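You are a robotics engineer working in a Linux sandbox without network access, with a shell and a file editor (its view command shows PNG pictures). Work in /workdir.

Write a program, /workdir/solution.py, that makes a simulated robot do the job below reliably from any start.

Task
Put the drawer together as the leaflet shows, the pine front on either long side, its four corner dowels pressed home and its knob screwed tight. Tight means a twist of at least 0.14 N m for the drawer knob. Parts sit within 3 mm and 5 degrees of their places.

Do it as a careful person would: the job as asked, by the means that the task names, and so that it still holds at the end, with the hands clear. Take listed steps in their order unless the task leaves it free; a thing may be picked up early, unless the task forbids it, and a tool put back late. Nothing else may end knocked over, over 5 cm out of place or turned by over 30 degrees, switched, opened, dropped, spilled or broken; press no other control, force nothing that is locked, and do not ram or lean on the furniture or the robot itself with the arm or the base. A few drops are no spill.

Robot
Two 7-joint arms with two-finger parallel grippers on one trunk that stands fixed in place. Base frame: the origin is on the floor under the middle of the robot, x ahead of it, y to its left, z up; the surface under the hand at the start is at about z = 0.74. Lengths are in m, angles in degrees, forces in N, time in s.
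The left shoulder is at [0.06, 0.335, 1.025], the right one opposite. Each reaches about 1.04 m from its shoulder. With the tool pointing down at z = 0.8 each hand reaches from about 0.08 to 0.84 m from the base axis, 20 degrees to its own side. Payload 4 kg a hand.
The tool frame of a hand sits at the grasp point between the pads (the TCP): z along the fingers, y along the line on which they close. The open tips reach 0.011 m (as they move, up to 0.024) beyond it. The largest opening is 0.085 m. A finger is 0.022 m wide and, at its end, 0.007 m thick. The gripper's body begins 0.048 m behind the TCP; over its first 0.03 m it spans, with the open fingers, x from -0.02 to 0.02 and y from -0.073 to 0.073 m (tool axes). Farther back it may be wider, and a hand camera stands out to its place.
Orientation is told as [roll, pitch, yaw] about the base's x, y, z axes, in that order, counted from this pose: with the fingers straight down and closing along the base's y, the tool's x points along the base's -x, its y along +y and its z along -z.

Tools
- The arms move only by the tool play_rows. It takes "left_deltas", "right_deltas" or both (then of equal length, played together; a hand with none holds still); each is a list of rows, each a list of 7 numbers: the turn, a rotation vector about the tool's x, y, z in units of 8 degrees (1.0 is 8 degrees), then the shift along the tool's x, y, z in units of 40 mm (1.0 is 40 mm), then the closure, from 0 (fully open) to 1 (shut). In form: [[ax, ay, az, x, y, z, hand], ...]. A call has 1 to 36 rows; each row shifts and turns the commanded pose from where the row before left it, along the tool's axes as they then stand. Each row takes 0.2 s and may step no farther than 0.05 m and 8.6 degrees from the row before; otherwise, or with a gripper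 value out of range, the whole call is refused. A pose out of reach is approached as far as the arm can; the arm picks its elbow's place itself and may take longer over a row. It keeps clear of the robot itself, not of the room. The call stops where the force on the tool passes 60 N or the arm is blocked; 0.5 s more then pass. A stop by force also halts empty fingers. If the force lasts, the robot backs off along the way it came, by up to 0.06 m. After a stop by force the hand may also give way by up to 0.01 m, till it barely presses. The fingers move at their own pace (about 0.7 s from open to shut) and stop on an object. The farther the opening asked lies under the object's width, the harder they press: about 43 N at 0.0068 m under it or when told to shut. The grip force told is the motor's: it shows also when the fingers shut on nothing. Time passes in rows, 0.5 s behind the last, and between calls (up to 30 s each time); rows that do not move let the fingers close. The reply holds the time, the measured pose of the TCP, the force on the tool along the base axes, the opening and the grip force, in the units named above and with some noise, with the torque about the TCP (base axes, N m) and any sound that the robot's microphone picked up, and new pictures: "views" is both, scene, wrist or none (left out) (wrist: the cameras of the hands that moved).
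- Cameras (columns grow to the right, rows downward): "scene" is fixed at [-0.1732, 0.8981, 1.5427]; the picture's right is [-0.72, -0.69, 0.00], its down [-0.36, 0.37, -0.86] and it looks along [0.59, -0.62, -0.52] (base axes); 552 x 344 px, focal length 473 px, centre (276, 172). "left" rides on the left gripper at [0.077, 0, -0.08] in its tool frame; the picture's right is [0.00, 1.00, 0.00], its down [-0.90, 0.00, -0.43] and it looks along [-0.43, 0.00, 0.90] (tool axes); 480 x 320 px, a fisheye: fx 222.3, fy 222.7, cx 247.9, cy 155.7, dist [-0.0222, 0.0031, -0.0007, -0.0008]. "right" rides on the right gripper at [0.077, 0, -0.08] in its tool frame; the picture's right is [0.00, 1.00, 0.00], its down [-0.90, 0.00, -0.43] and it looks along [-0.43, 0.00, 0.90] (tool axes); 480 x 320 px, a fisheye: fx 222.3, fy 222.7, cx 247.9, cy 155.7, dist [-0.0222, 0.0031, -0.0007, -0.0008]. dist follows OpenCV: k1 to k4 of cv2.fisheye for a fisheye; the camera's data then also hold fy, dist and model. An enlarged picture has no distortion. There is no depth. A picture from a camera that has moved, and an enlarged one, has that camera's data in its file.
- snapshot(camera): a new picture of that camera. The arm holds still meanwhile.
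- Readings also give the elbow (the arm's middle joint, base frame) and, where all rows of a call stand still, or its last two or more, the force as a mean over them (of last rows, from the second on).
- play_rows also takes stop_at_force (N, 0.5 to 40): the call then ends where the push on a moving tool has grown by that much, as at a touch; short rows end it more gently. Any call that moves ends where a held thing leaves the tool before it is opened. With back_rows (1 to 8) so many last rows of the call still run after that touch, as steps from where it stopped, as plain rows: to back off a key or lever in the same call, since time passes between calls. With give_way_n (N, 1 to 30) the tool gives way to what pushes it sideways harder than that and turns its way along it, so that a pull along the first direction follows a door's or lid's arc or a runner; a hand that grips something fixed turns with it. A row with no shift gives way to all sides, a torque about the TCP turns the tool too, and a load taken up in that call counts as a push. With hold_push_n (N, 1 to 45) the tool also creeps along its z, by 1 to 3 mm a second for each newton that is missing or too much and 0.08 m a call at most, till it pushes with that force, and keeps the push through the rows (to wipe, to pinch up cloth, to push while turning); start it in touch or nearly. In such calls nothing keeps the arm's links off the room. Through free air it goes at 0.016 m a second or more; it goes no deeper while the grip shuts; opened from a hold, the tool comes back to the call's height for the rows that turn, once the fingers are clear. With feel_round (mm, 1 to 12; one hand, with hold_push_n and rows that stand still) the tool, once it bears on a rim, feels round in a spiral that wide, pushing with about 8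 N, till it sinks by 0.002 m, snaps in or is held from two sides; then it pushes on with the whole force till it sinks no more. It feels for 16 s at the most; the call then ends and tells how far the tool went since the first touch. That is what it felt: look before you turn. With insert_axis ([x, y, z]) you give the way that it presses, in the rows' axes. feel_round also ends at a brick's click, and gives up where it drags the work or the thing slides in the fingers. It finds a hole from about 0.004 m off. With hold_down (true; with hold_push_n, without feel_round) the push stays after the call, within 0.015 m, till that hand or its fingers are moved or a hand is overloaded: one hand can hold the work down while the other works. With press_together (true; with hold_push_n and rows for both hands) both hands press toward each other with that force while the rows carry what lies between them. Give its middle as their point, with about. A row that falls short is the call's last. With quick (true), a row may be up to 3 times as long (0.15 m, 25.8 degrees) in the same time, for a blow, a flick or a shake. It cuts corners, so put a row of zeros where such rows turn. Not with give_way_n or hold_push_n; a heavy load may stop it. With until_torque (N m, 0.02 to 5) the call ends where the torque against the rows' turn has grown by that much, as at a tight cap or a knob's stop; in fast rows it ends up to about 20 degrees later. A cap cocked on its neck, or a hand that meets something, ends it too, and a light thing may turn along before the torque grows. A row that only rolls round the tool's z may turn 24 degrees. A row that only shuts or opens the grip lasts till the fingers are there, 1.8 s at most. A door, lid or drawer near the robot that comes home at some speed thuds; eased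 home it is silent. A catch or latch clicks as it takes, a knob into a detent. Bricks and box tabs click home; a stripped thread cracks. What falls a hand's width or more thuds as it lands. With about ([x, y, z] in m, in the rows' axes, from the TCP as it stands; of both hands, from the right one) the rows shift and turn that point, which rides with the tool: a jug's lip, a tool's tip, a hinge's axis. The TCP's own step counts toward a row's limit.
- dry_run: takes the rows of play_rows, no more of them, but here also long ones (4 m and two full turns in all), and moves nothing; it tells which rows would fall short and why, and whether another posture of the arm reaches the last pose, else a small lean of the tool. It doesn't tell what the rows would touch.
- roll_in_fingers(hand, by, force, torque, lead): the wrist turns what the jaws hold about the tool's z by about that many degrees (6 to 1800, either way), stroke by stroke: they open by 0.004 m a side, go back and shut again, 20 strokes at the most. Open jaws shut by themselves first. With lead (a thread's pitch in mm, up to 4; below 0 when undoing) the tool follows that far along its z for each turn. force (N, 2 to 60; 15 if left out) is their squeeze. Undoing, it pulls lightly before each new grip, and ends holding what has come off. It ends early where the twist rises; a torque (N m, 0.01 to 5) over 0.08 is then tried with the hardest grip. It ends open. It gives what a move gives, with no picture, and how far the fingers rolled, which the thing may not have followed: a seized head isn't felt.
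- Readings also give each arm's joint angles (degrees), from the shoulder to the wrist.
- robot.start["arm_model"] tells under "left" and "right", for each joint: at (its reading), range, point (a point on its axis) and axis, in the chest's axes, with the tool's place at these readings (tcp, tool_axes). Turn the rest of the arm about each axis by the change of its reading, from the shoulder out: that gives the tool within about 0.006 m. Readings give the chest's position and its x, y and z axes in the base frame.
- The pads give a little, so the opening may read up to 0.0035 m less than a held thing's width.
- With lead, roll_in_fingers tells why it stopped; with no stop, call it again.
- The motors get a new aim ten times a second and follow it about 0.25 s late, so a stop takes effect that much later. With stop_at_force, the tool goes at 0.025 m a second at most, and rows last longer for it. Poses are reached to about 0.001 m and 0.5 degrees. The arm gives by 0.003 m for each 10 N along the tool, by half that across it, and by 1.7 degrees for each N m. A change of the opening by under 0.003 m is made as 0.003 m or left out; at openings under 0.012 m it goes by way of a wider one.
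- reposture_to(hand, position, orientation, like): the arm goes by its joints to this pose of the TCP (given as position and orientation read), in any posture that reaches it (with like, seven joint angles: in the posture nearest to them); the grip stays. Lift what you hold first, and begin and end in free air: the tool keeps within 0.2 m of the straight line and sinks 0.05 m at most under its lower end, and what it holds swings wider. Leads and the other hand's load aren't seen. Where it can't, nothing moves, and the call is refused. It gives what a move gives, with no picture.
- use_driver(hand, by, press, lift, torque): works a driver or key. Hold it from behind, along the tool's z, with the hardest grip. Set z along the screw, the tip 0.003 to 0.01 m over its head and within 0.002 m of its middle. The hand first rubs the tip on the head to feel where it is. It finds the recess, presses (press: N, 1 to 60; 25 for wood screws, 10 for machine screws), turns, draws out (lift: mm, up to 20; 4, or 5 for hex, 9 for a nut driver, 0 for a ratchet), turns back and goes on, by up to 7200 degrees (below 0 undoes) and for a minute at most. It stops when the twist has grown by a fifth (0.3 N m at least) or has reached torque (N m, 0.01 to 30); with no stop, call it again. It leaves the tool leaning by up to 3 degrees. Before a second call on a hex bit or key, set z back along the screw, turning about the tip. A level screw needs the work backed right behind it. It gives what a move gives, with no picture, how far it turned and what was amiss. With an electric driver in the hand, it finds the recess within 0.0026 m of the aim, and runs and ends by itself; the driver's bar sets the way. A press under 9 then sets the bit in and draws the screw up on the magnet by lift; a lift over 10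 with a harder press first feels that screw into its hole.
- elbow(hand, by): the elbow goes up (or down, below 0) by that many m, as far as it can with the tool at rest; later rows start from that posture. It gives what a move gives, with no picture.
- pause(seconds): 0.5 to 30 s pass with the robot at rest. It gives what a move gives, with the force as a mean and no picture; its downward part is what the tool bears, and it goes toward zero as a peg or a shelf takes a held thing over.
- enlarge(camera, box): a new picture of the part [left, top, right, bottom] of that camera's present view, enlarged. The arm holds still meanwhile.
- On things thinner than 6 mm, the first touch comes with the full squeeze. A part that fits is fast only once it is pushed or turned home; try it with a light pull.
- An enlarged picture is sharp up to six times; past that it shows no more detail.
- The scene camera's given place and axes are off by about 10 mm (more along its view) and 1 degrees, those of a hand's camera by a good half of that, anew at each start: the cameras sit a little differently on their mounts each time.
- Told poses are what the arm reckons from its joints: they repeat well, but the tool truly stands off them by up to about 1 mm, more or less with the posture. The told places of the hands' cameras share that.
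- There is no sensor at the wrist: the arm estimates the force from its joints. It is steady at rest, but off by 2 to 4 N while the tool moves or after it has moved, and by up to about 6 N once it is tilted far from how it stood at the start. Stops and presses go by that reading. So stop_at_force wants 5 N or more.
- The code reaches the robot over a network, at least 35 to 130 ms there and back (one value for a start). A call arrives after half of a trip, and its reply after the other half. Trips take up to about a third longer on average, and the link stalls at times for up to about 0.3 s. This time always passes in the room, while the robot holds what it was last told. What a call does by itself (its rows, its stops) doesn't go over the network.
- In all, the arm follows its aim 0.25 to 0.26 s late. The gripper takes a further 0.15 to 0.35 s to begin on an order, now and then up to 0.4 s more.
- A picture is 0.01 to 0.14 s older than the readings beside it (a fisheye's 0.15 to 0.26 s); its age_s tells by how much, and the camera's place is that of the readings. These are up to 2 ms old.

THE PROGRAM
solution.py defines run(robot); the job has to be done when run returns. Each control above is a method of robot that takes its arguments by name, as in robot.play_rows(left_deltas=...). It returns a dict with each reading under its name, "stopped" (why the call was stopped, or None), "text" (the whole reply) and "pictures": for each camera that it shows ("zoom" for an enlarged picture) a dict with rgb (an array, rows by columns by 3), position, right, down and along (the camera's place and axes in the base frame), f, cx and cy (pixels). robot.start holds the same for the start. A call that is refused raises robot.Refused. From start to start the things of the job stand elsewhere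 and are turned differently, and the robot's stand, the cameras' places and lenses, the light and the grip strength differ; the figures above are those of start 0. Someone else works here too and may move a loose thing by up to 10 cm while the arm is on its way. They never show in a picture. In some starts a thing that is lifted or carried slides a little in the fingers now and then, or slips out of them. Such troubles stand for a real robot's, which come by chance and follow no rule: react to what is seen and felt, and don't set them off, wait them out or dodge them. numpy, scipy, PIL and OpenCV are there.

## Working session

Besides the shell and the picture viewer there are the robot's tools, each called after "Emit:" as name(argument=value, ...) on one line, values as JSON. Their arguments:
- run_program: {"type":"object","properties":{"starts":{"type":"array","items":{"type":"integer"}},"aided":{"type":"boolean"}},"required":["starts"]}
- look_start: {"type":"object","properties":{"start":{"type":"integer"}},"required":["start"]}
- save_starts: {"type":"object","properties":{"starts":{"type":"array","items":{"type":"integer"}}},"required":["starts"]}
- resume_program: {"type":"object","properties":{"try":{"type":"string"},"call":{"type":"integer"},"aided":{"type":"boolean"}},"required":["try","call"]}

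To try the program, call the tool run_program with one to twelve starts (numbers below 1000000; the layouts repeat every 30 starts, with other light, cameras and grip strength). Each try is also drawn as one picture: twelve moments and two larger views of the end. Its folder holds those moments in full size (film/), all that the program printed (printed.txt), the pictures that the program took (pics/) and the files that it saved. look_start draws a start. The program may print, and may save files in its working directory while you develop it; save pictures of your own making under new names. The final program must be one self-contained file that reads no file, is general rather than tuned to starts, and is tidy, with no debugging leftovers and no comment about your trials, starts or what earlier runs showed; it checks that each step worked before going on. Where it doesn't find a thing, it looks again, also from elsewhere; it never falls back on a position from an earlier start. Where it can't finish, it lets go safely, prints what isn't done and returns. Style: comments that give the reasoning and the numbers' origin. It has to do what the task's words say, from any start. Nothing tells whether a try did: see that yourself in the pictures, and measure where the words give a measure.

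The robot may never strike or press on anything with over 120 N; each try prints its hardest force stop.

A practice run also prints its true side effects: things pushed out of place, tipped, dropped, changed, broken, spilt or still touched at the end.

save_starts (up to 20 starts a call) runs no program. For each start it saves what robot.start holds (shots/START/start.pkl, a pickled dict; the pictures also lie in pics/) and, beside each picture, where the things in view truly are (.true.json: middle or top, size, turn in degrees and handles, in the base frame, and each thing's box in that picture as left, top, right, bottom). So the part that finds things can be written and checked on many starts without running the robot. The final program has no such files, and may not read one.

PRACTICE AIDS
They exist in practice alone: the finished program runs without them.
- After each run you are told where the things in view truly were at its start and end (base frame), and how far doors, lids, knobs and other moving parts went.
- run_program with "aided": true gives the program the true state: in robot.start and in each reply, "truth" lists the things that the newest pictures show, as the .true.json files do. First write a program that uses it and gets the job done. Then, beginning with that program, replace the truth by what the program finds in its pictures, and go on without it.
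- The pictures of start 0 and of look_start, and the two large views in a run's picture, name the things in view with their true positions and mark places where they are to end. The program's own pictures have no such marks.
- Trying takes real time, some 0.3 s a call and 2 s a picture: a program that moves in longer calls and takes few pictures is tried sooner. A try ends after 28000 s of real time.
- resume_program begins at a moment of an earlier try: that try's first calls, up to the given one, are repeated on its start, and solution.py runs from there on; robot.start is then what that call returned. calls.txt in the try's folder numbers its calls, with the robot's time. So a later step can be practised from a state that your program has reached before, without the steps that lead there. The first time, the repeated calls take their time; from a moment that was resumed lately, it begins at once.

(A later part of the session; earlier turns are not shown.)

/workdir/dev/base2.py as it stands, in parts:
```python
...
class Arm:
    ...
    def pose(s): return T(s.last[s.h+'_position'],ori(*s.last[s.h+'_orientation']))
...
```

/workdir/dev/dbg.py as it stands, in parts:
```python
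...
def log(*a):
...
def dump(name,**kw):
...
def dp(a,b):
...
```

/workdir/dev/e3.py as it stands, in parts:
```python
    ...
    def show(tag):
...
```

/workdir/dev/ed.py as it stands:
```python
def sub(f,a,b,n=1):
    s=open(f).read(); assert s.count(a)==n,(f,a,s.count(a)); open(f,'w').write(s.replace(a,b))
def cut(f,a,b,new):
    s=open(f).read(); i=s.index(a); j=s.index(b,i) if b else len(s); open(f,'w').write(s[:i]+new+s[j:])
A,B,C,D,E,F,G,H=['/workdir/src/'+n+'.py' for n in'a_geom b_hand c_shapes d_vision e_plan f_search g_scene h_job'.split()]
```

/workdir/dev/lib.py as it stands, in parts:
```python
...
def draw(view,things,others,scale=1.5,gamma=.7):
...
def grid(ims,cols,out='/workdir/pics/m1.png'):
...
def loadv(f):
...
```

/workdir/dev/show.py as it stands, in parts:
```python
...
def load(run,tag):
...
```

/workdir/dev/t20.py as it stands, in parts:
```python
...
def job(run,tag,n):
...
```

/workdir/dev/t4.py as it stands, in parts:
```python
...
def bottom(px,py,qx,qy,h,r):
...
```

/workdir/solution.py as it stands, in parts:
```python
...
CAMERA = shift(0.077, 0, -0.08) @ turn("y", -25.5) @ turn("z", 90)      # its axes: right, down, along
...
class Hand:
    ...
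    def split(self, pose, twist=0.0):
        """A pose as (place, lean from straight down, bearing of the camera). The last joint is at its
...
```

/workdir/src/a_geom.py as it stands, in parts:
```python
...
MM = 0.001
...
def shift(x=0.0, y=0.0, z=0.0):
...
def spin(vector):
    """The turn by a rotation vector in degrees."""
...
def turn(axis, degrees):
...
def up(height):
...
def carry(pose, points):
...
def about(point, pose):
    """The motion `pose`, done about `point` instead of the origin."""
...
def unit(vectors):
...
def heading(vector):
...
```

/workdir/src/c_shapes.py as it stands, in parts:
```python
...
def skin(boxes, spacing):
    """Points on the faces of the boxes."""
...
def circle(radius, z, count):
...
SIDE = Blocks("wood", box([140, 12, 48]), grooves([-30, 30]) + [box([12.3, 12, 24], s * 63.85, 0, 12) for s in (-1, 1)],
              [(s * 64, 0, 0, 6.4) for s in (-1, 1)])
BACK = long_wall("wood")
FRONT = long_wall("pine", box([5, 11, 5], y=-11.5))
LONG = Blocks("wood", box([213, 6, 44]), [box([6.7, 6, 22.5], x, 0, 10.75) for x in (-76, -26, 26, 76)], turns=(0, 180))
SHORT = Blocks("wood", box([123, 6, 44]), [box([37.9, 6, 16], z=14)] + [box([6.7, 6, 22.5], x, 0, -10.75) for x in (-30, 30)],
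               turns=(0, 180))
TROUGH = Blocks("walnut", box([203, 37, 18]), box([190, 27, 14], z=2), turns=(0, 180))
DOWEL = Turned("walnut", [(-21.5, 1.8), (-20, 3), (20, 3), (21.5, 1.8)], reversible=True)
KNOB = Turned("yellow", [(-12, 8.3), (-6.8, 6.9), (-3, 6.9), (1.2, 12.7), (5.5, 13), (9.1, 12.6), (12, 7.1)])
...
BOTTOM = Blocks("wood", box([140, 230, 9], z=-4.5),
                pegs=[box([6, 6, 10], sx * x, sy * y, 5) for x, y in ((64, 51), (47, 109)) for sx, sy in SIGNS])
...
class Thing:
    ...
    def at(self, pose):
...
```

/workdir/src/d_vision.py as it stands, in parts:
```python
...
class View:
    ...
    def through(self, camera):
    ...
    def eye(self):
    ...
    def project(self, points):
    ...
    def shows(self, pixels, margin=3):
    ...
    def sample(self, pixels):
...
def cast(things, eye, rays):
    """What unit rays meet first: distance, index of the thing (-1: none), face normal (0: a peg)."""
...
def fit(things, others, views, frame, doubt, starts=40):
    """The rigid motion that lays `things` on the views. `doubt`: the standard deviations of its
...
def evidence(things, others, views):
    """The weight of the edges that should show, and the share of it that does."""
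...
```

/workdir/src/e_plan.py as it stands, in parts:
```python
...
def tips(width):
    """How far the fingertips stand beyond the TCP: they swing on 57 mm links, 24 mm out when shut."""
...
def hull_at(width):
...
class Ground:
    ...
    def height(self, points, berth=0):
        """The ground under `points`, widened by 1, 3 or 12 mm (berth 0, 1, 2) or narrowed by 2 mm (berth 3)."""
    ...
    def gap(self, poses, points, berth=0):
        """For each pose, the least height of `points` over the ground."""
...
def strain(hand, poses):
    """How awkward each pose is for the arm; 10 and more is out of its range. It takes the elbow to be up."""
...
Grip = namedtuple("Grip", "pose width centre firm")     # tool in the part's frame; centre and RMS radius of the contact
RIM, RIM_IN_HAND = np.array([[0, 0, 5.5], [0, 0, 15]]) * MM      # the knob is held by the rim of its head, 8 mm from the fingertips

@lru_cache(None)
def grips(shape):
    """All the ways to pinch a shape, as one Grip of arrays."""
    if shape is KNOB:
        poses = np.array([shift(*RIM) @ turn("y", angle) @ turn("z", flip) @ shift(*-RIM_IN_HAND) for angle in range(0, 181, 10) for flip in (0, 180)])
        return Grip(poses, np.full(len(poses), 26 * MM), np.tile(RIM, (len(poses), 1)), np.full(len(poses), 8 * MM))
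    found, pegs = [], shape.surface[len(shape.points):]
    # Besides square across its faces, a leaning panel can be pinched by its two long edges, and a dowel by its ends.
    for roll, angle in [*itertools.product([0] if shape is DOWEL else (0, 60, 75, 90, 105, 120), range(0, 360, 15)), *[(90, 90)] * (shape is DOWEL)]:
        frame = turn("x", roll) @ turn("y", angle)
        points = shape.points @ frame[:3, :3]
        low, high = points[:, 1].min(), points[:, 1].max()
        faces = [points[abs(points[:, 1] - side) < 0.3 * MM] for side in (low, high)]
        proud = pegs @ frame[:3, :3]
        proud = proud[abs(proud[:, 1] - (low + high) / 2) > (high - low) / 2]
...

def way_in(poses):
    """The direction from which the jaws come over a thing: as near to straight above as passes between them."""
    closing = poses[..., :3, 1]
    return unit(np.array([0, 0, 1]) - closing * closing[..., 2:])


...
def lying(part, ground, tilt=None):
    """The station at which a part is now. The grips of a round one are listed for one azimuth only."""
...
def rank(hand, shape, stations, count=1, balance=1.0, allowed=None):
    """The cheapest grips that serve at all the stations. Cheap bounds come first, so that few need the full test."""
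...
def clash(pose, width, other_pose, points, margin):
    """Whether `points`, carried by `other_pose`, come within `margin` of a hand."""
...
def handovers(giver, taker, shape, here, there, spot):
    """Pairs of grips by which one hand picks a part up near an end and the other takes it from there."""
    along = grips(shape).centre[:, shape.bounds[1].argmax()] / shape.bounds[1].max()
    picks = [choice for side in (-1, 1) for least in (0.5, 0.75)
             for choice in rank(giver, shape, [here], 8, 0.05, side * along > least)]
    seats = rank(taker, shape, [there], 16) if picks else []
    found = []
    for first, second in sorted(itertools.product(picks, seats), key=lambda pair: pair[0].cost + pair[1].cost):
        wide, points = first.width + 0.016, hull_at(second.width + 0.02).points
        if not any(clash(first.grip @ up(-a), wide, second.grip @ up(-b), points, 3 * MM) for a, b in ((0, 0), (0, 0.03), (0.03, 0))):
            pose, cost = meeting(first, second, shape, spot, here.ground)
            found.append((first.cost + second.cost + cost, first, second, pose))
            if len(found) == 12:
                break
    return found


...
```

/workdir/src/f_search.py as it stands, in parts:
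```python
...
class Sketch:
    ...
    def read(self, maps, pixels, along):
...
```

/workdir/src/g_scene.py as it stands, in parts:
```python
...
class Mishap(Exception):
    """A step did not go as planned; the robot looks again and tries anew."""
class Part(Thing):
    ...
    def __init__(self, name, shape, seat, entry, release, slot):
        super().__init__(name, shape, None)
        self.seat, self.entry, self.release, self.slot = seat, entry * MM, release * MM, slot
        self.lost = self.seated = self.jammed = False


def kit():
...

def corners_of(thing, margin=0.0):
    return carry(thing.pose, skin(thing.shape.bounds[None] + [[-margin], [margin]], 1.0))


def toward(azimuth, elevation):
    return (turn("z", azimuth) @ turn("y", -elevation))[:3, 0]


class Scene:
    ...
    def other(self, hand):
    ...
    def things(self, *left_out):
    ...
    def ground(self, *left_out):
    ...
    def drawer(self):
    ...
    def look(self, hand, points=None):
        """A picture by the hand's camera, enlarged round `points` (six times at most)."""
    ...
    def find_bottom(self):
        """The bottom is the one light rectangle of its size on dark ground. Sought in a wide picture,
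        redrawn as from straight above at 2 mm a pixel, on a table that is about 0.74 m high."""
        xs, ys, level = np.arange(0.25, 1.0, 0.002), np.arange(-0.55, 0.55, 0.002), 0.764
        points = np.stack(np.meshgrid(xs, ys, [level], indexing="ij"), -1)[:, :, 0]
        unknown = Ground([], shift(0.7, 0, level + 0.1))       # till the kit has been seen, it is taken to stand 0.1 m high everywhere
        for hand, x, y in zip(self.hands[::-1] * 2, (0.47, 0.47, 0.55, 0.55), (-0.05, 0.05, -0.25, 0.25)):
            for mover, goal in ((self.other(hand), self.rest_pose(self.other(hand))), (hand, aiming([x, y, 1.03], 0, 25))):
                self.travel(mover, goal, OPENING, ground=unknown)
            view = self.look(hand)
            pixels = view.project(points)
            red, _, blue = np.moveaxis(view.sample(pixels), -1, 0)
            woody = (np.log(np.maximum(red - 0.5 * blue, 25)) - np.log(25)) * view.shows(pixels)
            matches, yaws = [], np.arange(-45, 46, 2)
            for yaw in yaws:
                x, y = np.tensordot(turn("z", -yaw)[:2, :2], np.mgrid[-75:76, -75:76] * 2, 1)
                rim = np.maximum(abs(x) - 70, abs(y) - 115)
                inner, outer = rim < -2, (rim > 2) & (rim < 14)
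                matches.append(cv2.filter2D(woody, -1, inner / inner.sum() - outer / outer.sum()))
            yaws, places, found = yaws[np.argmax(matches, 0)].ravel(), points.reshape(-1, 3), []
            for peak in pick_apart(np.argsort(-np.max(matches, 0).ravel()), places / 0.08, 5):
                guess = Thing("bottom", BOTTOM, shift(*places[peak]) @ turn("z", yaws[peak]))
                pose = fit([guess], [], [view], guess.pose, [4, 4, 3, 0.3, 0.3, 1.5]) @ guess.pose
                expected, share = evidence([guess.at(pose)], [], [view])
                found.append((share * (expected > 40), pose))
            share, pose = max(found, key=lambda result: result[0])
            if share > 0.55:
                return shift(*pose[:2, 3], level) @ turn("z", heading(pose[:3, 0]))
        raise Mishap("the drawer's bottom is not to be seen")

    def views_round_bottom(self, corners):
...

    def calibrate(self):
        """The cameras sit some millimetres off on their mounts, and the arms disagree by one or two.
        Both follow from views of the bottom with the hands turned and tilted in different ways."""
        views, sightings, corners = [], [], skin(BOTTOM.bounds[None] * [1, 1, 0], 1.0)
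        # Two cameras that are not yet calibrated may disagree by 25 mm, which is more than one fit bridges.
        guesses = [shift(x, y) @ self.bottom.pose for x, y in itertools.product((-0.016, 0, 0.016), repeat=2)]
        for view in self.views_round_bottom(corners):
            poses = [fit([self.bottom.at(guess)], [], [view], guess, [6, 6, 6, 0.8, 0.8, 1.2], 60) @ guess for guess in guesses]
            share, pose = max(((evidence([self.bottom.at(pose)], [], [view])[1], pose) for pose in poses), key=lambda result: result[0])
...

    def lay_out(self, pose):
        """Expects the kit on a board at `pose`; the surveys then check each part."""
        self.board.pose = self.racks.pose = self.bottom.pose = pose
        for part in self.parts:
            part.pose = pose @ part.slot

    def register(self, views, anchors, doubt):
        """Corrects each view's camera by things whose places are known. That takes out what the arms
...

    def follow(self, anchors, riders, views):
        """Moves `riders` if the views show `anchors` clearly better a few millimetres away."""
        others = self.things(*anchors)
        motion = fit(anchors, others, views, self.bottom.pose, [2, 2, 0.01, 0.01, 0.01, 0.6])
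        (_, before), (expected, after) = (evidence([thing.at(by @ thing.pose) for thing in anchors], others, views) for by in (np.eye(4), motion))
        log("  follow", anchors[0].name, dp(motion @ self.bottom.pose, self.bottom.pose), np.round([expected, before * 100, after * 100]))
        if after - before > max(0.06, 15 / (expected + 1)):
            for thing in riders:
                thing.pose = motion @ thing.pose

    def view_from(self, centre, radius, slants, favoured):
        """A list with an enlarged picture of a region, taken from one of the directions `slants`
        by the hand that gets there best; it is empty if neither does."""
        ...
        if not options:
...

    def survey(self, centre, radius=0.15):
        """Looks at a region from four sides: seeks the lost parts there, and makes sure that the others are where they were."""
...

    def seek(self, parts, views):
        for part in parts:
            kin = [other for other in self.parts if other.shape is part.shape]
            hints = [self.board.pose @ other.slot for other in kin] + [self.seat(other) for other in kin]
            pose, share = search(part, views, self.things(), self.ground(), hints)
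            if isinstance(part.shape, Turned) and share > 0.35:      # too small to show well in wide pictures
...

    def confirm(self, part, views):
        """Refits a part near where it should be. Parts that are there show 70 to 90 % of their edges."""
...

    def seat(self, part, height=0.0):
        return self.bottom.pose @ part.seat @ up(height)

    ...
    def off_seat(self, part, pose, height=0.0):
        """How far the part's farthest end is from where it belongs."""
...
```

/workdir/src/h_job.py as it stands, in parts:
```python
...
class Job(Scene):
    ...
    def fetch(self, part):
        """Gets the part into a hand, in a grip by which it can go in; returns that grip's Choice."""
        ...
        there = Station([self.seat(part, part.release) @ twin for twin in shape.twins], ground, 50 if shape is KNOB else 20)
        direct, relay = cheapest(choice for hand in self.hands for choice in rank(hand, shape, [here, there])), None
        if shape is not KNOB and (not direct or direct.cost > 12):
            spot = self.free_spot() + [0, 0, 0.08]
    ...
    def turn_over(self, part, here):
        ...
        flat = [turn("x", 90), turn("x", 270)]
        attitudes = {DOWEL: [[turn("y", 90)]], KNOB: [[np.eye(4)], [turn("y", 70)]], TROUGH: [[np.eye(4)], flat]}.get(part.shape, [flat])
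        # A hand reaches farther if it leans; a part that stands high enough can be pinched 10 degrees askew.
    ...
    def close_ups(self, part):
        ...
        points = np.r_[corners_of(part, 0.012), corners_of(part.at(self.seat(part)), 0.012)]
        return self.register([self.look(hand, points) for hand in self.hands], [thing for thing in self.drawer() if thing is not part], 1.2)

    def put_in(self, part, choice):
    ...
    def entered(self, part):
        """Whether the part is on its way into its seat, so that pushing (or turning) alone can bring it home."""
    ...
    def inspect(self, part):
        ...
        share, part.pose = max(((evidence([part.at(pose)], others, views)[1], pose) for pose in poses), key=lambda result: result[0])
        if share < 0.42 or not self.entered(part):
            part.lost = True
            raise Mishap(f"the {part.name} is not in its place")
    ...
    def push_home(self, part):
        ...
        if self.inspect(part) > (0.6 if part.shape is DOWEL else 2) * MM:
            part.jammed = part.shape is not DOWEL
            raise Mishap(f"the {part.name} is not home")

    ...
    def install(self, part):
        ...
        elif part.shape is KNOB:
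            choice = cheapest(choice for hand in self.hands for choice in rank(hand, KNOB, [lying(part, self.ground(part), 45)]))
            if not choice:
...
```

```bash
cd /workdir && cat > dev/t38.py <<'EOF'
# colour of dowel tops against empty holes
exec(open('/workdir/dev/show.py').read().split("if __name__")[0])
rows=[];tiles={0:[],1:[]}
for f in sorted(glob.glob('/workdir/runs/0[34]*_start*/d*_inspect.pkl')+glob.glob('/workdir/runs/0[34]*_start*/d*_seek.pkl')):
    run=f.split('/')[-2]; tag=f.split('/')[-1][:4]
    if run<'032' or run[:3] in('039',) or (run=='041_start55' and tag>'d051'): continue
    try: V,W=load(run,tag)
    except Exception as e: continue
    if not all(t.seated for t in W[3:7]): continue
    nxt=next((t for t in W[3:] if not t.seated),None); known=[t for t in W if not t.lost and t.shape is not DOWEL]
    if 'seek' in f:
        A=[t for t in known if t.shape in(SIDE,BACK,FRONT,BOTTOM)]; V=[v.through(inv(fit(A,[t for t in known if t not in A],[v],v.camera,[1]*3+[.2]*3,20))@v.camera) for v in V]
    for p in W[7:11]:
        seat=W[2].pose@p.seat; there=p.seated or (p is nxt and 'inspect' in f)
        if run=='041_start45' and p is W[7]: there=False
        top=carry(seat,[0,0,21.8*MM]); disc=carry(seat,np.r_[circle(1.2*MM,21.8*MM,8),[[0,0,21.8*MM]]]); ring=carry(seat,circle(4.8*MM,20*MM,16))
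        for v in V:
            px=v.project(np.r_[disc,ring])
            if not v.shows(px).all(): continue
            d=np.r_[disc,ring]-v.eye; free=cast(known+v.hands,v.eye,unit(d))[0]>norm(d,axis=1)-2*MM
            if not free[:10].all() or free.mean()<.8: continue
            c=np.log(v.sample(px[:,None])[:,0]+12); a=np.median(c[:10],0); b=np.median(c[10:][free[10:]],0); r,g,bl=a-b
            size=v.picture['f']*6*MM/norm(top-v.eye)
            rows.append((there,r-g-.4*(g-bl),(a-b).mean(),r-g,g-bl,size,int(run.split('start')[1])))
            m=v.project(top); tiles[int(there)].append((r-g-.4*(g-bl),cv2.resize(cv2.getRectSubPix(v.picture['rgb'],(int(size*2.5),)*2,tuple(map(float,m-.5)))[:,:,::-1],(60,60))))
R=np.array(rows); pickle.dump(R,open('/tmp/R.pkl','wb'))
for t in(0,1):
    r=R[R[:,0]==t]; print(t,len(r)); print(np.percentile(r[:,1:6],[0,2,10,50,90,98,100],axis=0).T)
ims=[]
for t in(0,1):
    T=sorted(tiles[t],key=lambda x:x[0]*(1 if t else -1)); T=T[:44]+T[44::max(1,(len(T)-44)//44)][:44]; ims+=[x[1] for x in T]+[np.zeros((60,60,3),np.uint8)]*(88-len(T))
grid(ims,22)
EOF
time python3 dev/t38.py
```

```text
0 19
[[-0.05 -0.03  0.01  0.1   0.18  0.21  0.22]
 [-1.97 -1.87 -1.63 -1.14 -0.8  -0.3  -0.06]
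 [ 0.03  0.04  0.06  0.15  0.28  0.33  0.34]
 [-0.01 -0.01  0.03  0.22  0.32  0.44  0.5 ]
 [ 3.64  3.93  5.88  9.92 40.46 42.62 43.67]]
1 423
[[-0.02  0.02  0.06  0.14  0.2   0.22  0.27]
 [-0.61 -0.57 -0.54 -0.45 -0.24  0.03  0.21]
 [-0.08 -0.04 -0.01  0.09  0.19  0.21  0.31]
 [-0.35 -0.32 -0.27 -0.1   0.05  0.1   0.15]
 [ 2.28  3.14  4.19  7.73 27.84 46.35 47.57]]
real	0m7.011s
user	0m6.249s
sys	0m0.264s
```

View /workdir/pics/m1.png

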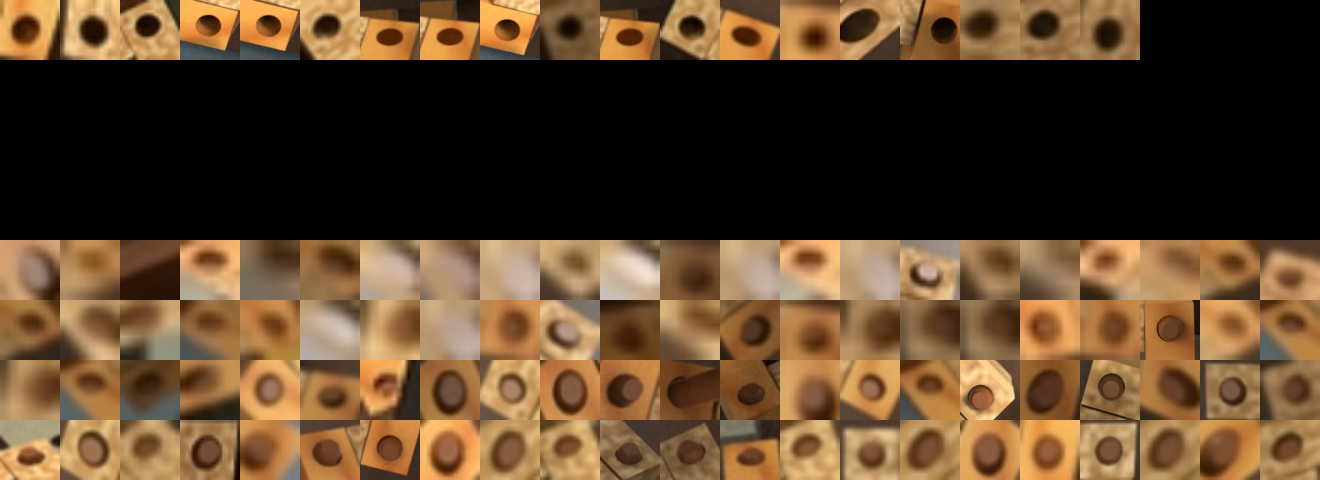

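```bash
cd /workdir && cat > /tmp/e.py <<'EOF'
exec(open('/workdir/dev/ed.py').read())
# calibration with the racks
cut(G,'    def calibrate(self):','    def lay_out','''    def sighting(self, thing, others, view, marks, nudges, doubt):
        """A list with the pixels at which a view shows `marks` of the board's frame, going by the edges of `thing`; empty if these do not show."""
        poses = [fit([thing.at(guess)], others, [view], guess @ shift(*marks.mean(0)), [doubt] * 3 + [doubt / 7.5] * 2 + [doubt / 5], 60) @ guess
                 for guess in nudges @ thing.pose]
        (expected, share), pose = max(((evidence([thing.at(pose)], others, [view]), pose) for pose in poses), key=lambda result: result[0][1])
        hand = self.hands[view.name == "right"]
        sighting = Sighting(view, shift(*-hand.bias) @ view.tool, inv(view.tool @ hand.mount) @ view.camera, marks, view.project(carry(pose, marks)))
        return [sighting] * bool(share > 0.62 and expected > 40)

    def calibrate(self):
        """The cameras sit some millimetres off on their mounts, and the arms disagree by one or two.
        Both follow from views of the bottom with the hands turned and tilted in different ways."""
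        corners = skin(BOTTOM.bounds[None] * [1, 1, 0], 1.0)
        # Two cameras that are not yet calibrated may disagree by 25 mm, which is more than one fit bridges.
        nudges = np.array([shift(x, y) for x, y in itertools.product((-0.016, 0, 0.016), repeat=2)])
        sightings = [found for view in self.views_round_bottom(corners) for found in self.sighting(self.bottom, [], view, corners, nudges, 6)]
        if min(sum(found.view.name == hand.name for found in sightings) for hand in self.hands) < 3:
            raise Mishap("the cameras could not be calibrated")
        self.adjust(sightings)
        # Cameras that are turned about the vertical pass for a turned bottom; the racks at the board's ends tell the two apart.
        for middle in np.array([[55, -240, 5], [55, 240, 5]]) * MM:
            for view in self.views_round(carry(self.board.pose, middle), 0.15):
                sightings += self.sighting(self.racks, self.things(self.racks), view, middle + corners * 0.7, nudges / 1 * 0 + np.eye(4), 2.5)
        self.adjust(sightings)

    def adjust(self, sightings):
        """Sets the cameras' mounts, the arms' disagreement and the board's pose so that all sightings agree."""
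        def unpack(x):      # millimetres and degrees
            left, right, board = (shift(*x[k:k + 3] * MM) @ spin(x[k + 3:k + 6]) for k in (0, 6, 12))
            mounts = {"left": about(CAMERA[:3, 3], left), "right": about(CAMERA[:3, 3], right)}
            return mounts, self.board.pose @ board, {"left": x[18:] * MM, "right": -x[18:] * MM}

        def misfit(x):
            mounts, board, biases = unpack(x)
            errors = [view.through(shift(*biases[view.name]) @ tool @ mounts[view.name] @ lens).project(carry(board, marks)) - pixels
                      for view, tool, lens, marks, pixels in sightings]
            return np.r_[np.ravel(errors) / 0.7, x / np.array(([6] * 3 + [1] * 3) * 2 + [20, 20, 10, 0.1, 0.1, 3] + [1.5] * 3)]

        rough = least_squares(misfit, np.zeros(21), loss="soft_l1").x
        mounts, pose, biases = unpack(least_squares(misfit, rough, loss="cauchy", f_scale=1.5).x)       # this shuts a false sighting out
        for hand in self.hands:
            hand.mount, hand.bias, hand.aim = mounts[hand.name], biases[hand.name], shift(*biases[hand.name] - hand.bias) @ hand.aim
        self.lay_out(levelled(pose, pose[2, 3]))

''')
sub(G,'nudges / 1 * 0 + np.eye(4), 2.5)','np.eye(4)[None], 2.5)')
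sub(G,'''def toward(''','''def levelled(pose, height):
    return shift(*pose[:2, 3], height) @ turn("z", heading(pose[:3, 0]))


def toward(''')
sub(G,'return shift(*pose[:2, 3], level) @ turn("z", heading(pose[:3, 0]))','return levelled(pose, level)')
sub(G,'''def corners_of(''','''# A picture for the calibration: the tool's pose as read, the camera's nominal place on it, and points with their pixels.
Sighting = namedtuple("Sighting", "view tool lens marks pixels")
HELD_DOWN_BY = {SIDE: (BACK, FRONT), BACK: (DOWEL,), FRONT: (DOWEL,), LONG: (SHORT,), SHORT: (TROUGH,), TROUGH: ()}


def corners_of(''')
cut(G,'    def follow(self','    def view_from','''    def follow(self, anchors, riders, views, frame, doubt):
        """Moves `riders` if the views show `anchors` clearly better a few millimetres away."""
        others = self.things(*anchors)
        motion = fit(anchors, others, views, frame, doubt)
        pose = motion @ self.bottom.pose
        if doubt[2] > 1 and abs(carry(pose, skin(BOTTOM.bounds[None] * [1, 1, 0], 1.0))[:, 2] - self.board.middle[2]).max() < 3 * MM:
            motion = levelled(pose, self.board.middle[2]) @ inv(self.bottom.pose)       # a stop would raise it by 6 mm
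        (_, before), (expected, after) = (evidence([thing.at(by @ thing.pose) for thing in anchors], others, views) for by in (np.eye(4), motion))
        log("  follow", anchors[0].name, dp(motion @ frame, frame), np.round([expected, before * 100, after * 100]))
        if after - before > max(0.06, 15 / (expected + 1)):
            for thing in riders:
                thing.pose = motion @ thing.pose

    def follow_drawer(self, views, frame, doubt):
        self.follow(self.drawer(), [self.bottom] + [part for part in self.parts if part.seated], views, frame, doubt)

''')
cut(G,'    def survey(self','    def seek(self','''    def views_round(self, centre, radius):
        views = []
        for azimuth in (180, 270, 0, 90):
            slants = np.array([toward(azimuth + aside, elevation) for elevation in (50, 60, 70, 80) for aside in (-25, 0, 25)])
            views += self.view_from(centre, radius, slants, toward(azimuth, 55))
        return views

    def survey(self, centre, radius=0.15):
        """Looks at a region from four sides: seeks the lost parts there, and makes sure that the others are where they were."""
        views = self.views_round(centre, radius)
        if len(views) < 2:
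            return
        # The board can slide on the table. The drawer can slide between its stops, or ride up on one.
        self.follow([self.racks], [self.board, self.racks, self.bottom, *self.parts], views, self.board.pose, [2, 2, 0.01, 0.01, 0.01, 0.6])
        self.follow_drawer(views, self.bottom.pose, [2, 2, 2, 0.9, 1.2, 0.6])
        views = self.register(views, [thing for thing in self.things(self.board) if isinstance(thing.shape, Blocks)], 0.6)
        near = [part for part in self.parts if not part.lost and not self.fixed(part) and norm((part.middle - centre)[:2]) < radius]
        self.seek([part for part in self.parts if part.lost], views)       # first, since these may lie on the others
        for part in near:
            self.confirm(part, views)
        self.seek([part for part in near if part.lost], views)

    def fixed(self, part):
        """Whether a part is in its seat and cannot have left it."""
        return part.seated and (isinstance(part.shape, Turned) or any(other.seated and other.shape in HELD_DOWN_BY[part.shape] for other in self.parts))

''')
sub(G,'''            hints = [self.board.pose @ other.slot for other in kin] + [self.seat(other) for other in kin]
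''','''            hints = [self.board.pose @ other.slot for other in kin] + [self.seat(other) for other in kin if not self.gapes(other, views)]
''')
cut(G,'    def confirm(self','    def seat(self','''    def gapes(self, part, views):
        """Whether a dowel's hole is empty. Its rim passes for a dowel's; but it has a third of the brightness of the wood round it, a dowel two thirds."""
        if part.shape is not DOWEL:
            return False
        points, contrasts = carry(self.seat(part), np.r_[circle(1.2, 21.8, 8), circle(4.8, 20, 16)] * MM), []
        for view in views:
            pixels, rays = view.project(points), points - view.eye
            free = view.shows(pixels) & (cast(self.things(part) + view.hands, view.eye, unit(rays))[0] > norm(rays, axis=1) - 2 * MM)
            if free[:9].all() and free.mean() > 0.8:
                logs = np.log(view.sample(pixels[:, None])[:, 0] + 12).mean(1)
                contrasts.append(np.median(logs[:9]) - np.median(logs[9:][free[9:]]))
        return bool(contrasts) and np.mean(contrasts) < -0.68

    def confirm(self, part, views):
        """Refits a part near where it should be. Parts that are there show 70 to 90 % of their edges."""
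        others = self.things(part)
        pose = fit([part], others, views, part.pose, [1.5, 1.5, 1.5, 2, 1, 1], 20) @ part.pose
        (_, before), (expected, share) = (evidence([part.at(place)], others, views) for place in (part.pose, pose))
        if expected < 5:
            return
        if max(before, share) < (0.55 if len(views) > 1 and not part.seated else 0.42):
            part.lost, part.seated = True, False
        elif not part.seated or (self.off_seat(part, pose) > 3 * MM and share > before + 0.2):
            part.pose, part.seated = pose, False

''')
sub(G,'for place in (part.pose, pose))','for guess in (part.pose, pose))'); sub(G,'evidence([part.at(place)], others, views) for','evidence([part.at(guess)], others, views) for')
sub(H,'''        return self.register([self.look(hand, points) for hand in self.hands], [thing for thing in self.drawer() if thing is not part], 1.2)
''','''        views = [self.look(hand, points) for hand in self.hands]
        self.follow_drawer(views, shift(*self.seat(part)[:3, 3]), [1.5, 1.5, 0.01, 0.01, 0.01, 0.3])
        return self.register(views, self.drawer(), 1.0)
''')
sub(H,'''        if share < 0.42 or not self.entered(part):
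''','''        if share < 0.42 or not self.entered(part) or (self.height(part) < 4 * MM and self.gapes(part, views)):
''')
sub(H,'''            part.jammed = part.shape is not DOWEL
''','''            part.refusals += 1      # the first time, a better look may show that it is the drawer that has moved
            part.jammed = part.shape is not DOWEL and part.refusals % 2 == 0
''')
sub(G,'''        self.lost = self.seated = self.jammed = False
''','''        self.lost = self.seated = self.jammed = False
        self.refusals = 0
''')
# knob grips
cut(E,'''    if shape is KNOB:
        poses = np.array([shift(*RIM)''','    found, pegs','''    if shape is KNOB:
        return knob_grips()
''')
sub(E,'''@lru_cache(None)
def grips(shape):''','''def knob_grips():
    """The firm grips, on the rim, serve for turning it. The others, with the fingertips only, get it up from wherever it lies."""
    found = []
    holds = [(RIM, 26 * MM, np.eye(4), range(0, 181, 10)), (np.array([0, 0, -10.5 * MM]), 16 * MM, np.eye(4), range(90, 181, 10)),
             (np.zeros(3), 24 * MM, turn("x", 90), [0])]        # across its head, across its foot, from end to end
    for (centre, width, frame, angles), flip in itertools.product(holds, (0, 180)):
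        places = [(np.array([x * MM, 0, tips(width) - 4 * MM]), 3 * MM) for x in (-7, -3.5, 0, 3.5, 7)] + [(RIM_IN_HAND, 8 * MM)] * (centre is RIM)
        for angle, (in_hand, firm) in itertools.product(angles, places):
            pose = shift(*centre) @ frame @ turn("y", angle) @ turn("z", flip) @ shift(*-in_hand)
            if not clash(pose, width + MM, np.eye(4), KNOB.points, 0.0):
                found.append((pose, width, centre, firm))
    return Grip(*map(np.array, zip(*found)))


@lru_cache(None)
def grips(shape):''')
sub(H,'rank(hand, shape, [here, there])), None','rank(hand, shape, [here, there], allowed=fit_for_work(shape))), None')
sub(H,'rank(hand, KNOB, [lying(part, self.ground(part), 45)]))','rank(hand, KNOB, [lying(part, self.ground(part), 45)], allowed=fit_for_work(KNOB)))')
sub(E,'''def way_in(''','''def fit_for_work(shape):
    return grips(shape).firm > (5 * MM if shape is KNOB else 0)


def way_in(''')
sub(H,'KNOB: [[np.eye(4)], [turn("y", 70)]]','KNOB: [[np.eye(4)], [turn("y", 70)], [turn("y", 90)]]')
EOF
python3 /tmp/e.py; cat > dev/t39.py <<'EOF'
exec(open('/workdir/dev/t20.py').read().split("if 't20'")[0])
J=job('041_start57','d053',27); p=J.parts[-1]; p.lost=False; B=J.bottom.middle; print(len(grips(KNOB).pose))
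class Done(Exception): pass
def pick(part,c): raise Done(f'{c.hand.name} cost {c.cost:.1f} w{c.width*1e3:.0f} lean {np.degrees(np.arccos(-c.tools[0][2,2])):.0f}/{np.degrees(np.arccos(-c.tools[1][2,2])):.0f} '+('direct' if abs(c.tools[1][2,3]-.8)<.012 and c.tools[1][0,3]>.47 else 'aside'))
def shove(part): raise Done('SHOVE')
J.pick=pick; J.shove=shove
L=[((654.4,144.6),70,53),((679.8,164.9),180,0),((662.5,172.2),180,0),((647.7,181.5),180,0),((659.5,190.3),180,0),((673.6,204.4),180,0),((628,171),180,0)]
rng=np.random.default_rng(0)
L+=[((rng.uniform(470,720),rng.uniform(130,260)),rng.choice([0,70,70,180]),rng.uniform(0,360)) for k in range(24)]
g=J.ground(p)
for xy,t,a in L:
    p.pose=shift(xy[0]*MM,xy[1]*MM,1)@turn('z',a)@turn('y',t); p.pose[2,3]-=g.gap(p.pose,KNOB.points)[0]; t0=time.time()
    try: J.fetch(p)
    except Done as e: print(((p.middle-B)*1e3).round(),t,round(a),e,round(time.time()-t0,1))
EOF
python3 dev/t39.py
```

```text
252
[ 38. 135.   3.] 70 53 left cost 6.8 w26 lean 24/50 aside 0.1
[ 64. 156.   3.] 180 0 SHOVE 0.1
[ 46. 163.   3.] 180 0 left cost 5.1 w26 lean 50/40 aside 0.1
[ 32. 172.   3.] 180 0 SHOVE 0.1
[ 43. 181.   3.] 180 0 SHOVE 0.1
[ 58. 195.   3.] 180 0 SHOVE 0.1
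[ 12. 162.   3.] 180 0 SHOVE 0.1
[ 13. 156.   3.] 70 6 left cost 8.6 w26 lean 14/70 aside 0.1
[ 57. 239.   3.] 0 218 left cost 2.7 w26 lean 40/50 direct 0.1
[ 36. 191.   3.] 70 294 left cost 5.9 w26 lean 0/70 aside 0.1
[-145.  232.  -12.] 180 12 right cost 5.0 w26 lean 50/40 aside 0.2
[ 36. 143.   3.] 0 195 left cost 2.8 w26 lean 40/50 direct 0.1
[-71. 176.  20.] 180 10 left cost 3.3 w26 lean 50/60 aside 0.1
[-115.  208.    3.] 70 222 left cost 1.7 w26 lean 10/33 direct 0.1
[-50. 250.   3.] 70 353 left cost 2.3 w26 lean 20/50 aside 0.1
[ 25. 205.  21.] 180 140 left cost 4.9 w26 lean 50/40 aside 0.2
[-112.  214.    3.] 70 189 left cost 1.7 w26 lean 10/33 direct 0.1
[-69. 184.  21.] 70 336 right cost 5.5 w26 lean 18/10 direct 0.1
[-57. 195.  19.] 180 116 right cost 7.0 w26 lean 50/60 aside 0.1
[  2. 165.   3.] 180 320 SHOVE 0.1
[-89. 202.  20.] 70 30 left cost 4.9 w26 lean 10/10 direct 0.1
[ 62. 223.   3.] 70 316 left cost 5.9 w26 lean 17/60 aside 0.1
[-131.  164.  -12.] 0 54 left cost 2.8 w26 lean 40/50 direct 0.1
[-33. 224.   3.] 70 19 left cost 6.0 w26 lean 20/0 direct 0.1
[-45. 146.   3.] 0 33 left cost 2.4 w26 lean 40/50 direct 0.1
[ -1. 159.   3.] 180 72 SHOVE 0.1
[ 89. 168.  20.] 70 38 left cost 5.4 w26 lean 10/10 direct 0.1
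[ 11. 241.  21.] 70 344 left cost 2.7 w26 lean 10/60 aside 0.1
[-21. 176.   3.] 70 223 left cost 2.1 w26 lean nan/20 direct 0.1
[103. 244.  21.] 0 273 left cost 2.4 w26 lean 40/50 direct 0.1
[-22. 189.   3.] 70 283 right cost 6.2 w26 lean 24/50 aside 0.1/workdir/dev/t39.py:4: RuntimeWarning: invalid value encountered in arccos
  def pick(part,c): raise Done(f'{c.hand.name} cost {c.cost:.1f} w{c.width*1e3:.0f} lean {np.degrees(np.arccos(-c.tools[0][2,2])):.0f}/{np.degrees(np.arccos(-c.tools[1][2,2])):.0f} '+('direct' if abs(c.tools[1][2,3]-.8)<.012 and c.tools[1][0,3]>.47 else 'aside'))
```

```bash
cd /workdir && cat > /tmp/e.py <<'EOF'
exec(open('/workdir/dev/ed.py').read())
sub(E,'''    along = grips(shape).centre[:, shape.bounds[1].argmax()] / shape.bounds[1].max()
''','''    along = grips(shape).centre[:, 2 if isinstance(shape, Turned) else 0]
''')
sub(E,'side * along > least)]','side * along > least * abs(along).max())]')
sub(E,'''    seats = rank(taker, shape, [there], 16) if picks else []
''','''    seats = rank(taker, shape, [there], 16, allowed=fit_for_work(shape)) if picks else []
    if shape is KNOB:       # it is so short that the two pairs of jaws must cross
        seats = [choice._replace(grip=turn("z", angle) @ choice.grip) for choice in seats for angle in (90, 270)]
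''')
sub(H,'if shape is not KNOB and (not direct or direct.cost > 12):','if not direct or direct.cost > 12:')
sub('/workdir/dev/t39.py',"def pick(part,c): raise Done(","""def ho(part,a,b,P): raise Done(f'handover {a.hand.name} w{a.width*1e3:.0f} lean {np.degrees(np.arccos(-a.tools[0][2,2]*.9999)):.0f} {a.cost:.1f} {b.cost:.1f} {strain(a.hand,P@a.grip):.1f} {strain(b.hand,P@b.grip):.1f}')
J.hand_over=ho
def pick(part,c):
  if len(c.tools)>1: raise Done(""")
EOF
python3 /tmp/e.py; python3 dev/t39.py 2>/dev/null | head -16;
```

```text
252
[ 38. 135.   3.] 70 53 left cost 6.8 w26 lean 24/50 aside 0.4
[ 64. 156.   3.] 180 0 handover left w26 lean 10 2.0 1.5 1.3 1.4 0.3
[ 46. 163.   3.] 180 0 handover left w26 lean 10 1.8 1.5 1.3 1.4 0.5
[ 32. 172.   3.] 180 0 handover left w26 lean 10 1.8 1.5 1.3 1.4 0.3
[ 43. 181.   3.] 180 0 handover left w26 lean 10 1.8 1.5 1.3 1.4 0.3
[ 58. 195.   3.] 180 0 handover left w26 lean 10 1.8 1.5 1.3 1.4 0.3
[ 12. 162.   3.] 180 0 handover left w26 lean 10 1.8 1.5 1.3 1.4 0.5
[ 13. 156.   3.] 70 6 left cost 8.6 w26 lean 14/70 aside 0.2
[ 57. 239.   3.] 0 218 left cost 2.7 w26 lean 40/50 direct 0.1
[ 36. 191.   3.] 70 294 left cost 5.9 w26 lean 0/70 aside 0.4
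[-145.  232.  -12.] 180 12 handover left w26 lean 10 1.8 1.5 1.3 1.4 0.5
[ 36. 143.   3.] 0 195 left cost 2.8 w26 lean 40/50 direct 0.1
[-71. 176.  20.] 180 10 handover left w26 lean 20 0.3 1.5 1.4 1.1 0.5
[-115.  208.    3.] 70 222 left cost 1.7 w26 lean 10/33 direct 0.1
[-50. 250.   3.] 70 353 handover left w26 lean 30 1.4 6.8 2.3 0.4 0.8
```

```bash
cd /workdir && cat > /tmp/e.py <<'EOF'
exec(open('/workdir/dev/ed.py').read())
sub(E,'''        if not any(clash(first.grip @ up(-a), wide, second.grip @ up(-b), points, 3 * MM) for a, b in ((0, 0), (0, 0.03), (0.03, 0))):
''','''        if not (any(clash(first.grip @ up(-a), wide, second.grip @ up(-b), points, 3 * MM) for a, b in ((0, 0), (0, 0.03), (0.03, 0)))
                or clash(first.grip, first.width, second.grip, hull_at(second.width).points, 1.5 * MM)):
''')
EOF
python3 /tmp/e.py; python3 dev/t39.py 2>/dev/null | awk '{print $6,$7,$8,$9,$10,$11}' | sort | uniq -c | sort -rn | head -8; python3 dev/t39.py 2>/dev/null | grep -c SHOVE
cat > dev/t40.py <<'EOF'
# drawer following and dowel sight, offline on start 45 and 55
exec(open('/workdir/dev/t20.py').read().split("if 't20'")[0])
def log(*a): print(*a)
def jv(run,tag,n):
    J=job(run,tag,n); d=loadv(glob.glob(f'/workdir/runs/{run}/{tag}*.pkl')[0]); V=d['views']
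    for h,(m,b,c,a) in zip(J.hands,d['hands']): h.mount,h.bias=m,b
    return J,V,d
if 't40' in sys.argv[0]:
  J,V,d=jv('041_start55','d051',25); J.views_round=lambda *a:V; J.seek=lambda *a:0; J.survey(J.bottom.middle); print([p.name for p in J.parts if not p.seated])
  J.parts[8].seated=J.parts[9].seated=True; print('ld2',evidence([J.parts[9]],J.things(J.parts[9]),V)); J.confirm(J.parts[9],V); print(J.parts[9].seated)
  J,V,d=jv('041_start55','d062',25); J.views_round=lambda *a:V; J.seek=lambda *a:0; J.survey(J.bottom.middle); print([p.name for p in J.parts if not p.seated])
  ims=[]
  for tag in ('d023','d024','d025','d028','d033'):
    J,V,d=jv('041_start45',tag,15); p=J.parts[4]; H0=d['loads']['left'][1]
    V=[v.through(v.tool@J.hands[v.name=='right'].mount@CAMERA@(lambda R:R)(np.eye(4))) if 0 else v for v in V]
    for v in V:   # undo the registration
        u,_,w=np.linalg.svd(np.c_[v.picture['right'],v.picture['down'],v.picture['along']]); c=v.tool@CAMERA; c[:3,:3]=u@w; v.camera=v.tool@J.hands[v.name=='right'].mount@inv(v.tool)@c
    J.follow_drawer(V,shift(*J.seat(p)[:3,3]),[1.5,1.5,.01,.01,.01,.3]); R=J.register(V,J.drawer(),1.0); print('  reg',*[dp(a.camera,b.camera) for a,b in zip(R,V)])
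    tool=V[0].tool; nominal=tool@inv(shift(.0069,0,.028)@turn('y',-150)@np.eye(4))
    G=grips(DOWEL); k=np.argmin(norm(G.pose[:,:3,3]-[.0069,0,.028],axis=1)*100+norm(G.pose[:,:3,0]-[-.87,0,.5],axis=1)); q=p.at(tool@inv(G.pose[k])); O=J.things(p); frame=tool@up(.014)
    for doubt,n in (([3,1.2,3,.7,2.5,.7],80),([7,1.5,7,3,8,1.5],400)):
        pose=fit([q],O,R,frame,doubt,n)@q.pose; print(tag,dp(inv(tool)@pose,inv(tool)@q.pose),np.round(evidence([p.at(pose)],O,R),2),'tip',(carry(inv(J.seat(p))@pose,[[0,0,-.0215],[0,0,.0215]])*1e3).round(1).tolist())
        if n==80: ims+=[draw(v,[p.at(pose),J.parts[3]],O,.8,.85) for v in R]
  grid(ims[:8],4)
EOF
python3 dev/t40.py
```

```text
      6 0 handover left w26 lean 1
      2 left cost 2.4 w26 lean 40/50
      2 left cost 1.7 w26 lean 10/33
      2 handover left w26 lean 1 1.8
      1 right cost 6.2 w26 lean 24/50
      1 right cost 5.5 w26 lean 18/10
      1 left cost 6.0 w26 lean 20/0
      1 left cost 4.9 w26 lean 10/10
0
  follow racks [-0.1   0.13  0.   -0.   -0.    0.  ] [1077.   77.   77.]
  follow bottom [ 0.03 -0.04 -0.01 -0.   -0.   -0.05] [1506.   78.   78.]
['trough', 'knob']
ld2 (np.float64(170.43219186503626), np.float64(0.7058489999112207))
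True
  follow racks [-0.22 -0.11 -0.    0.   -0.   -0.01] [311.  62.  64.]
  follow bottom [ 0.17  1.12  2.62  1.64 -0.12 -0.21] [1447.   52.   66.]
['knob']
  follow bottom [-1.27  3.32 -0.    0.    0.   -0.14] [177.  12.  27.]
  reg [-0.11  1.68 -0.02  0.1   0.02  0.01] [ 3.92 -0.21 -0.29 -0.12 -0.11  0.16]
d023 [-0.04 -0.61  0.46 -0.04 -0.02 -0.02] [19.07  0.55] tip [[1.9, -2.9, 34.9], [1.9, -2.9, 77.9]]
d023 [ 2.26 -0.61 -3.64 -0.08  1.59 -0.01] [16.14  0.69] tip [[2.0, -3.4, 39.6], [1.7, -2.2, 82.6]]Traceback (most recent call last):
  File "/workdir/dev/t40.py", line 14, in <module>
    J,V,d=jv('041_start45',tag,15); p=J.parts[4]; H0=d['loads']['left'][1]
          ~~^^^^^^^^^^^^^^^^^^^^^^
  File "/workdir/dev/t40.py", line 5, in jv
    J=job(run,tag,n); d=loadv(glob.glob(f'/workdir/runs/{run}/{tag}*.pkl')[0]); V=d['views']
  File "<string>", line 4, in job
TypeError: 'list' object is not callable
```

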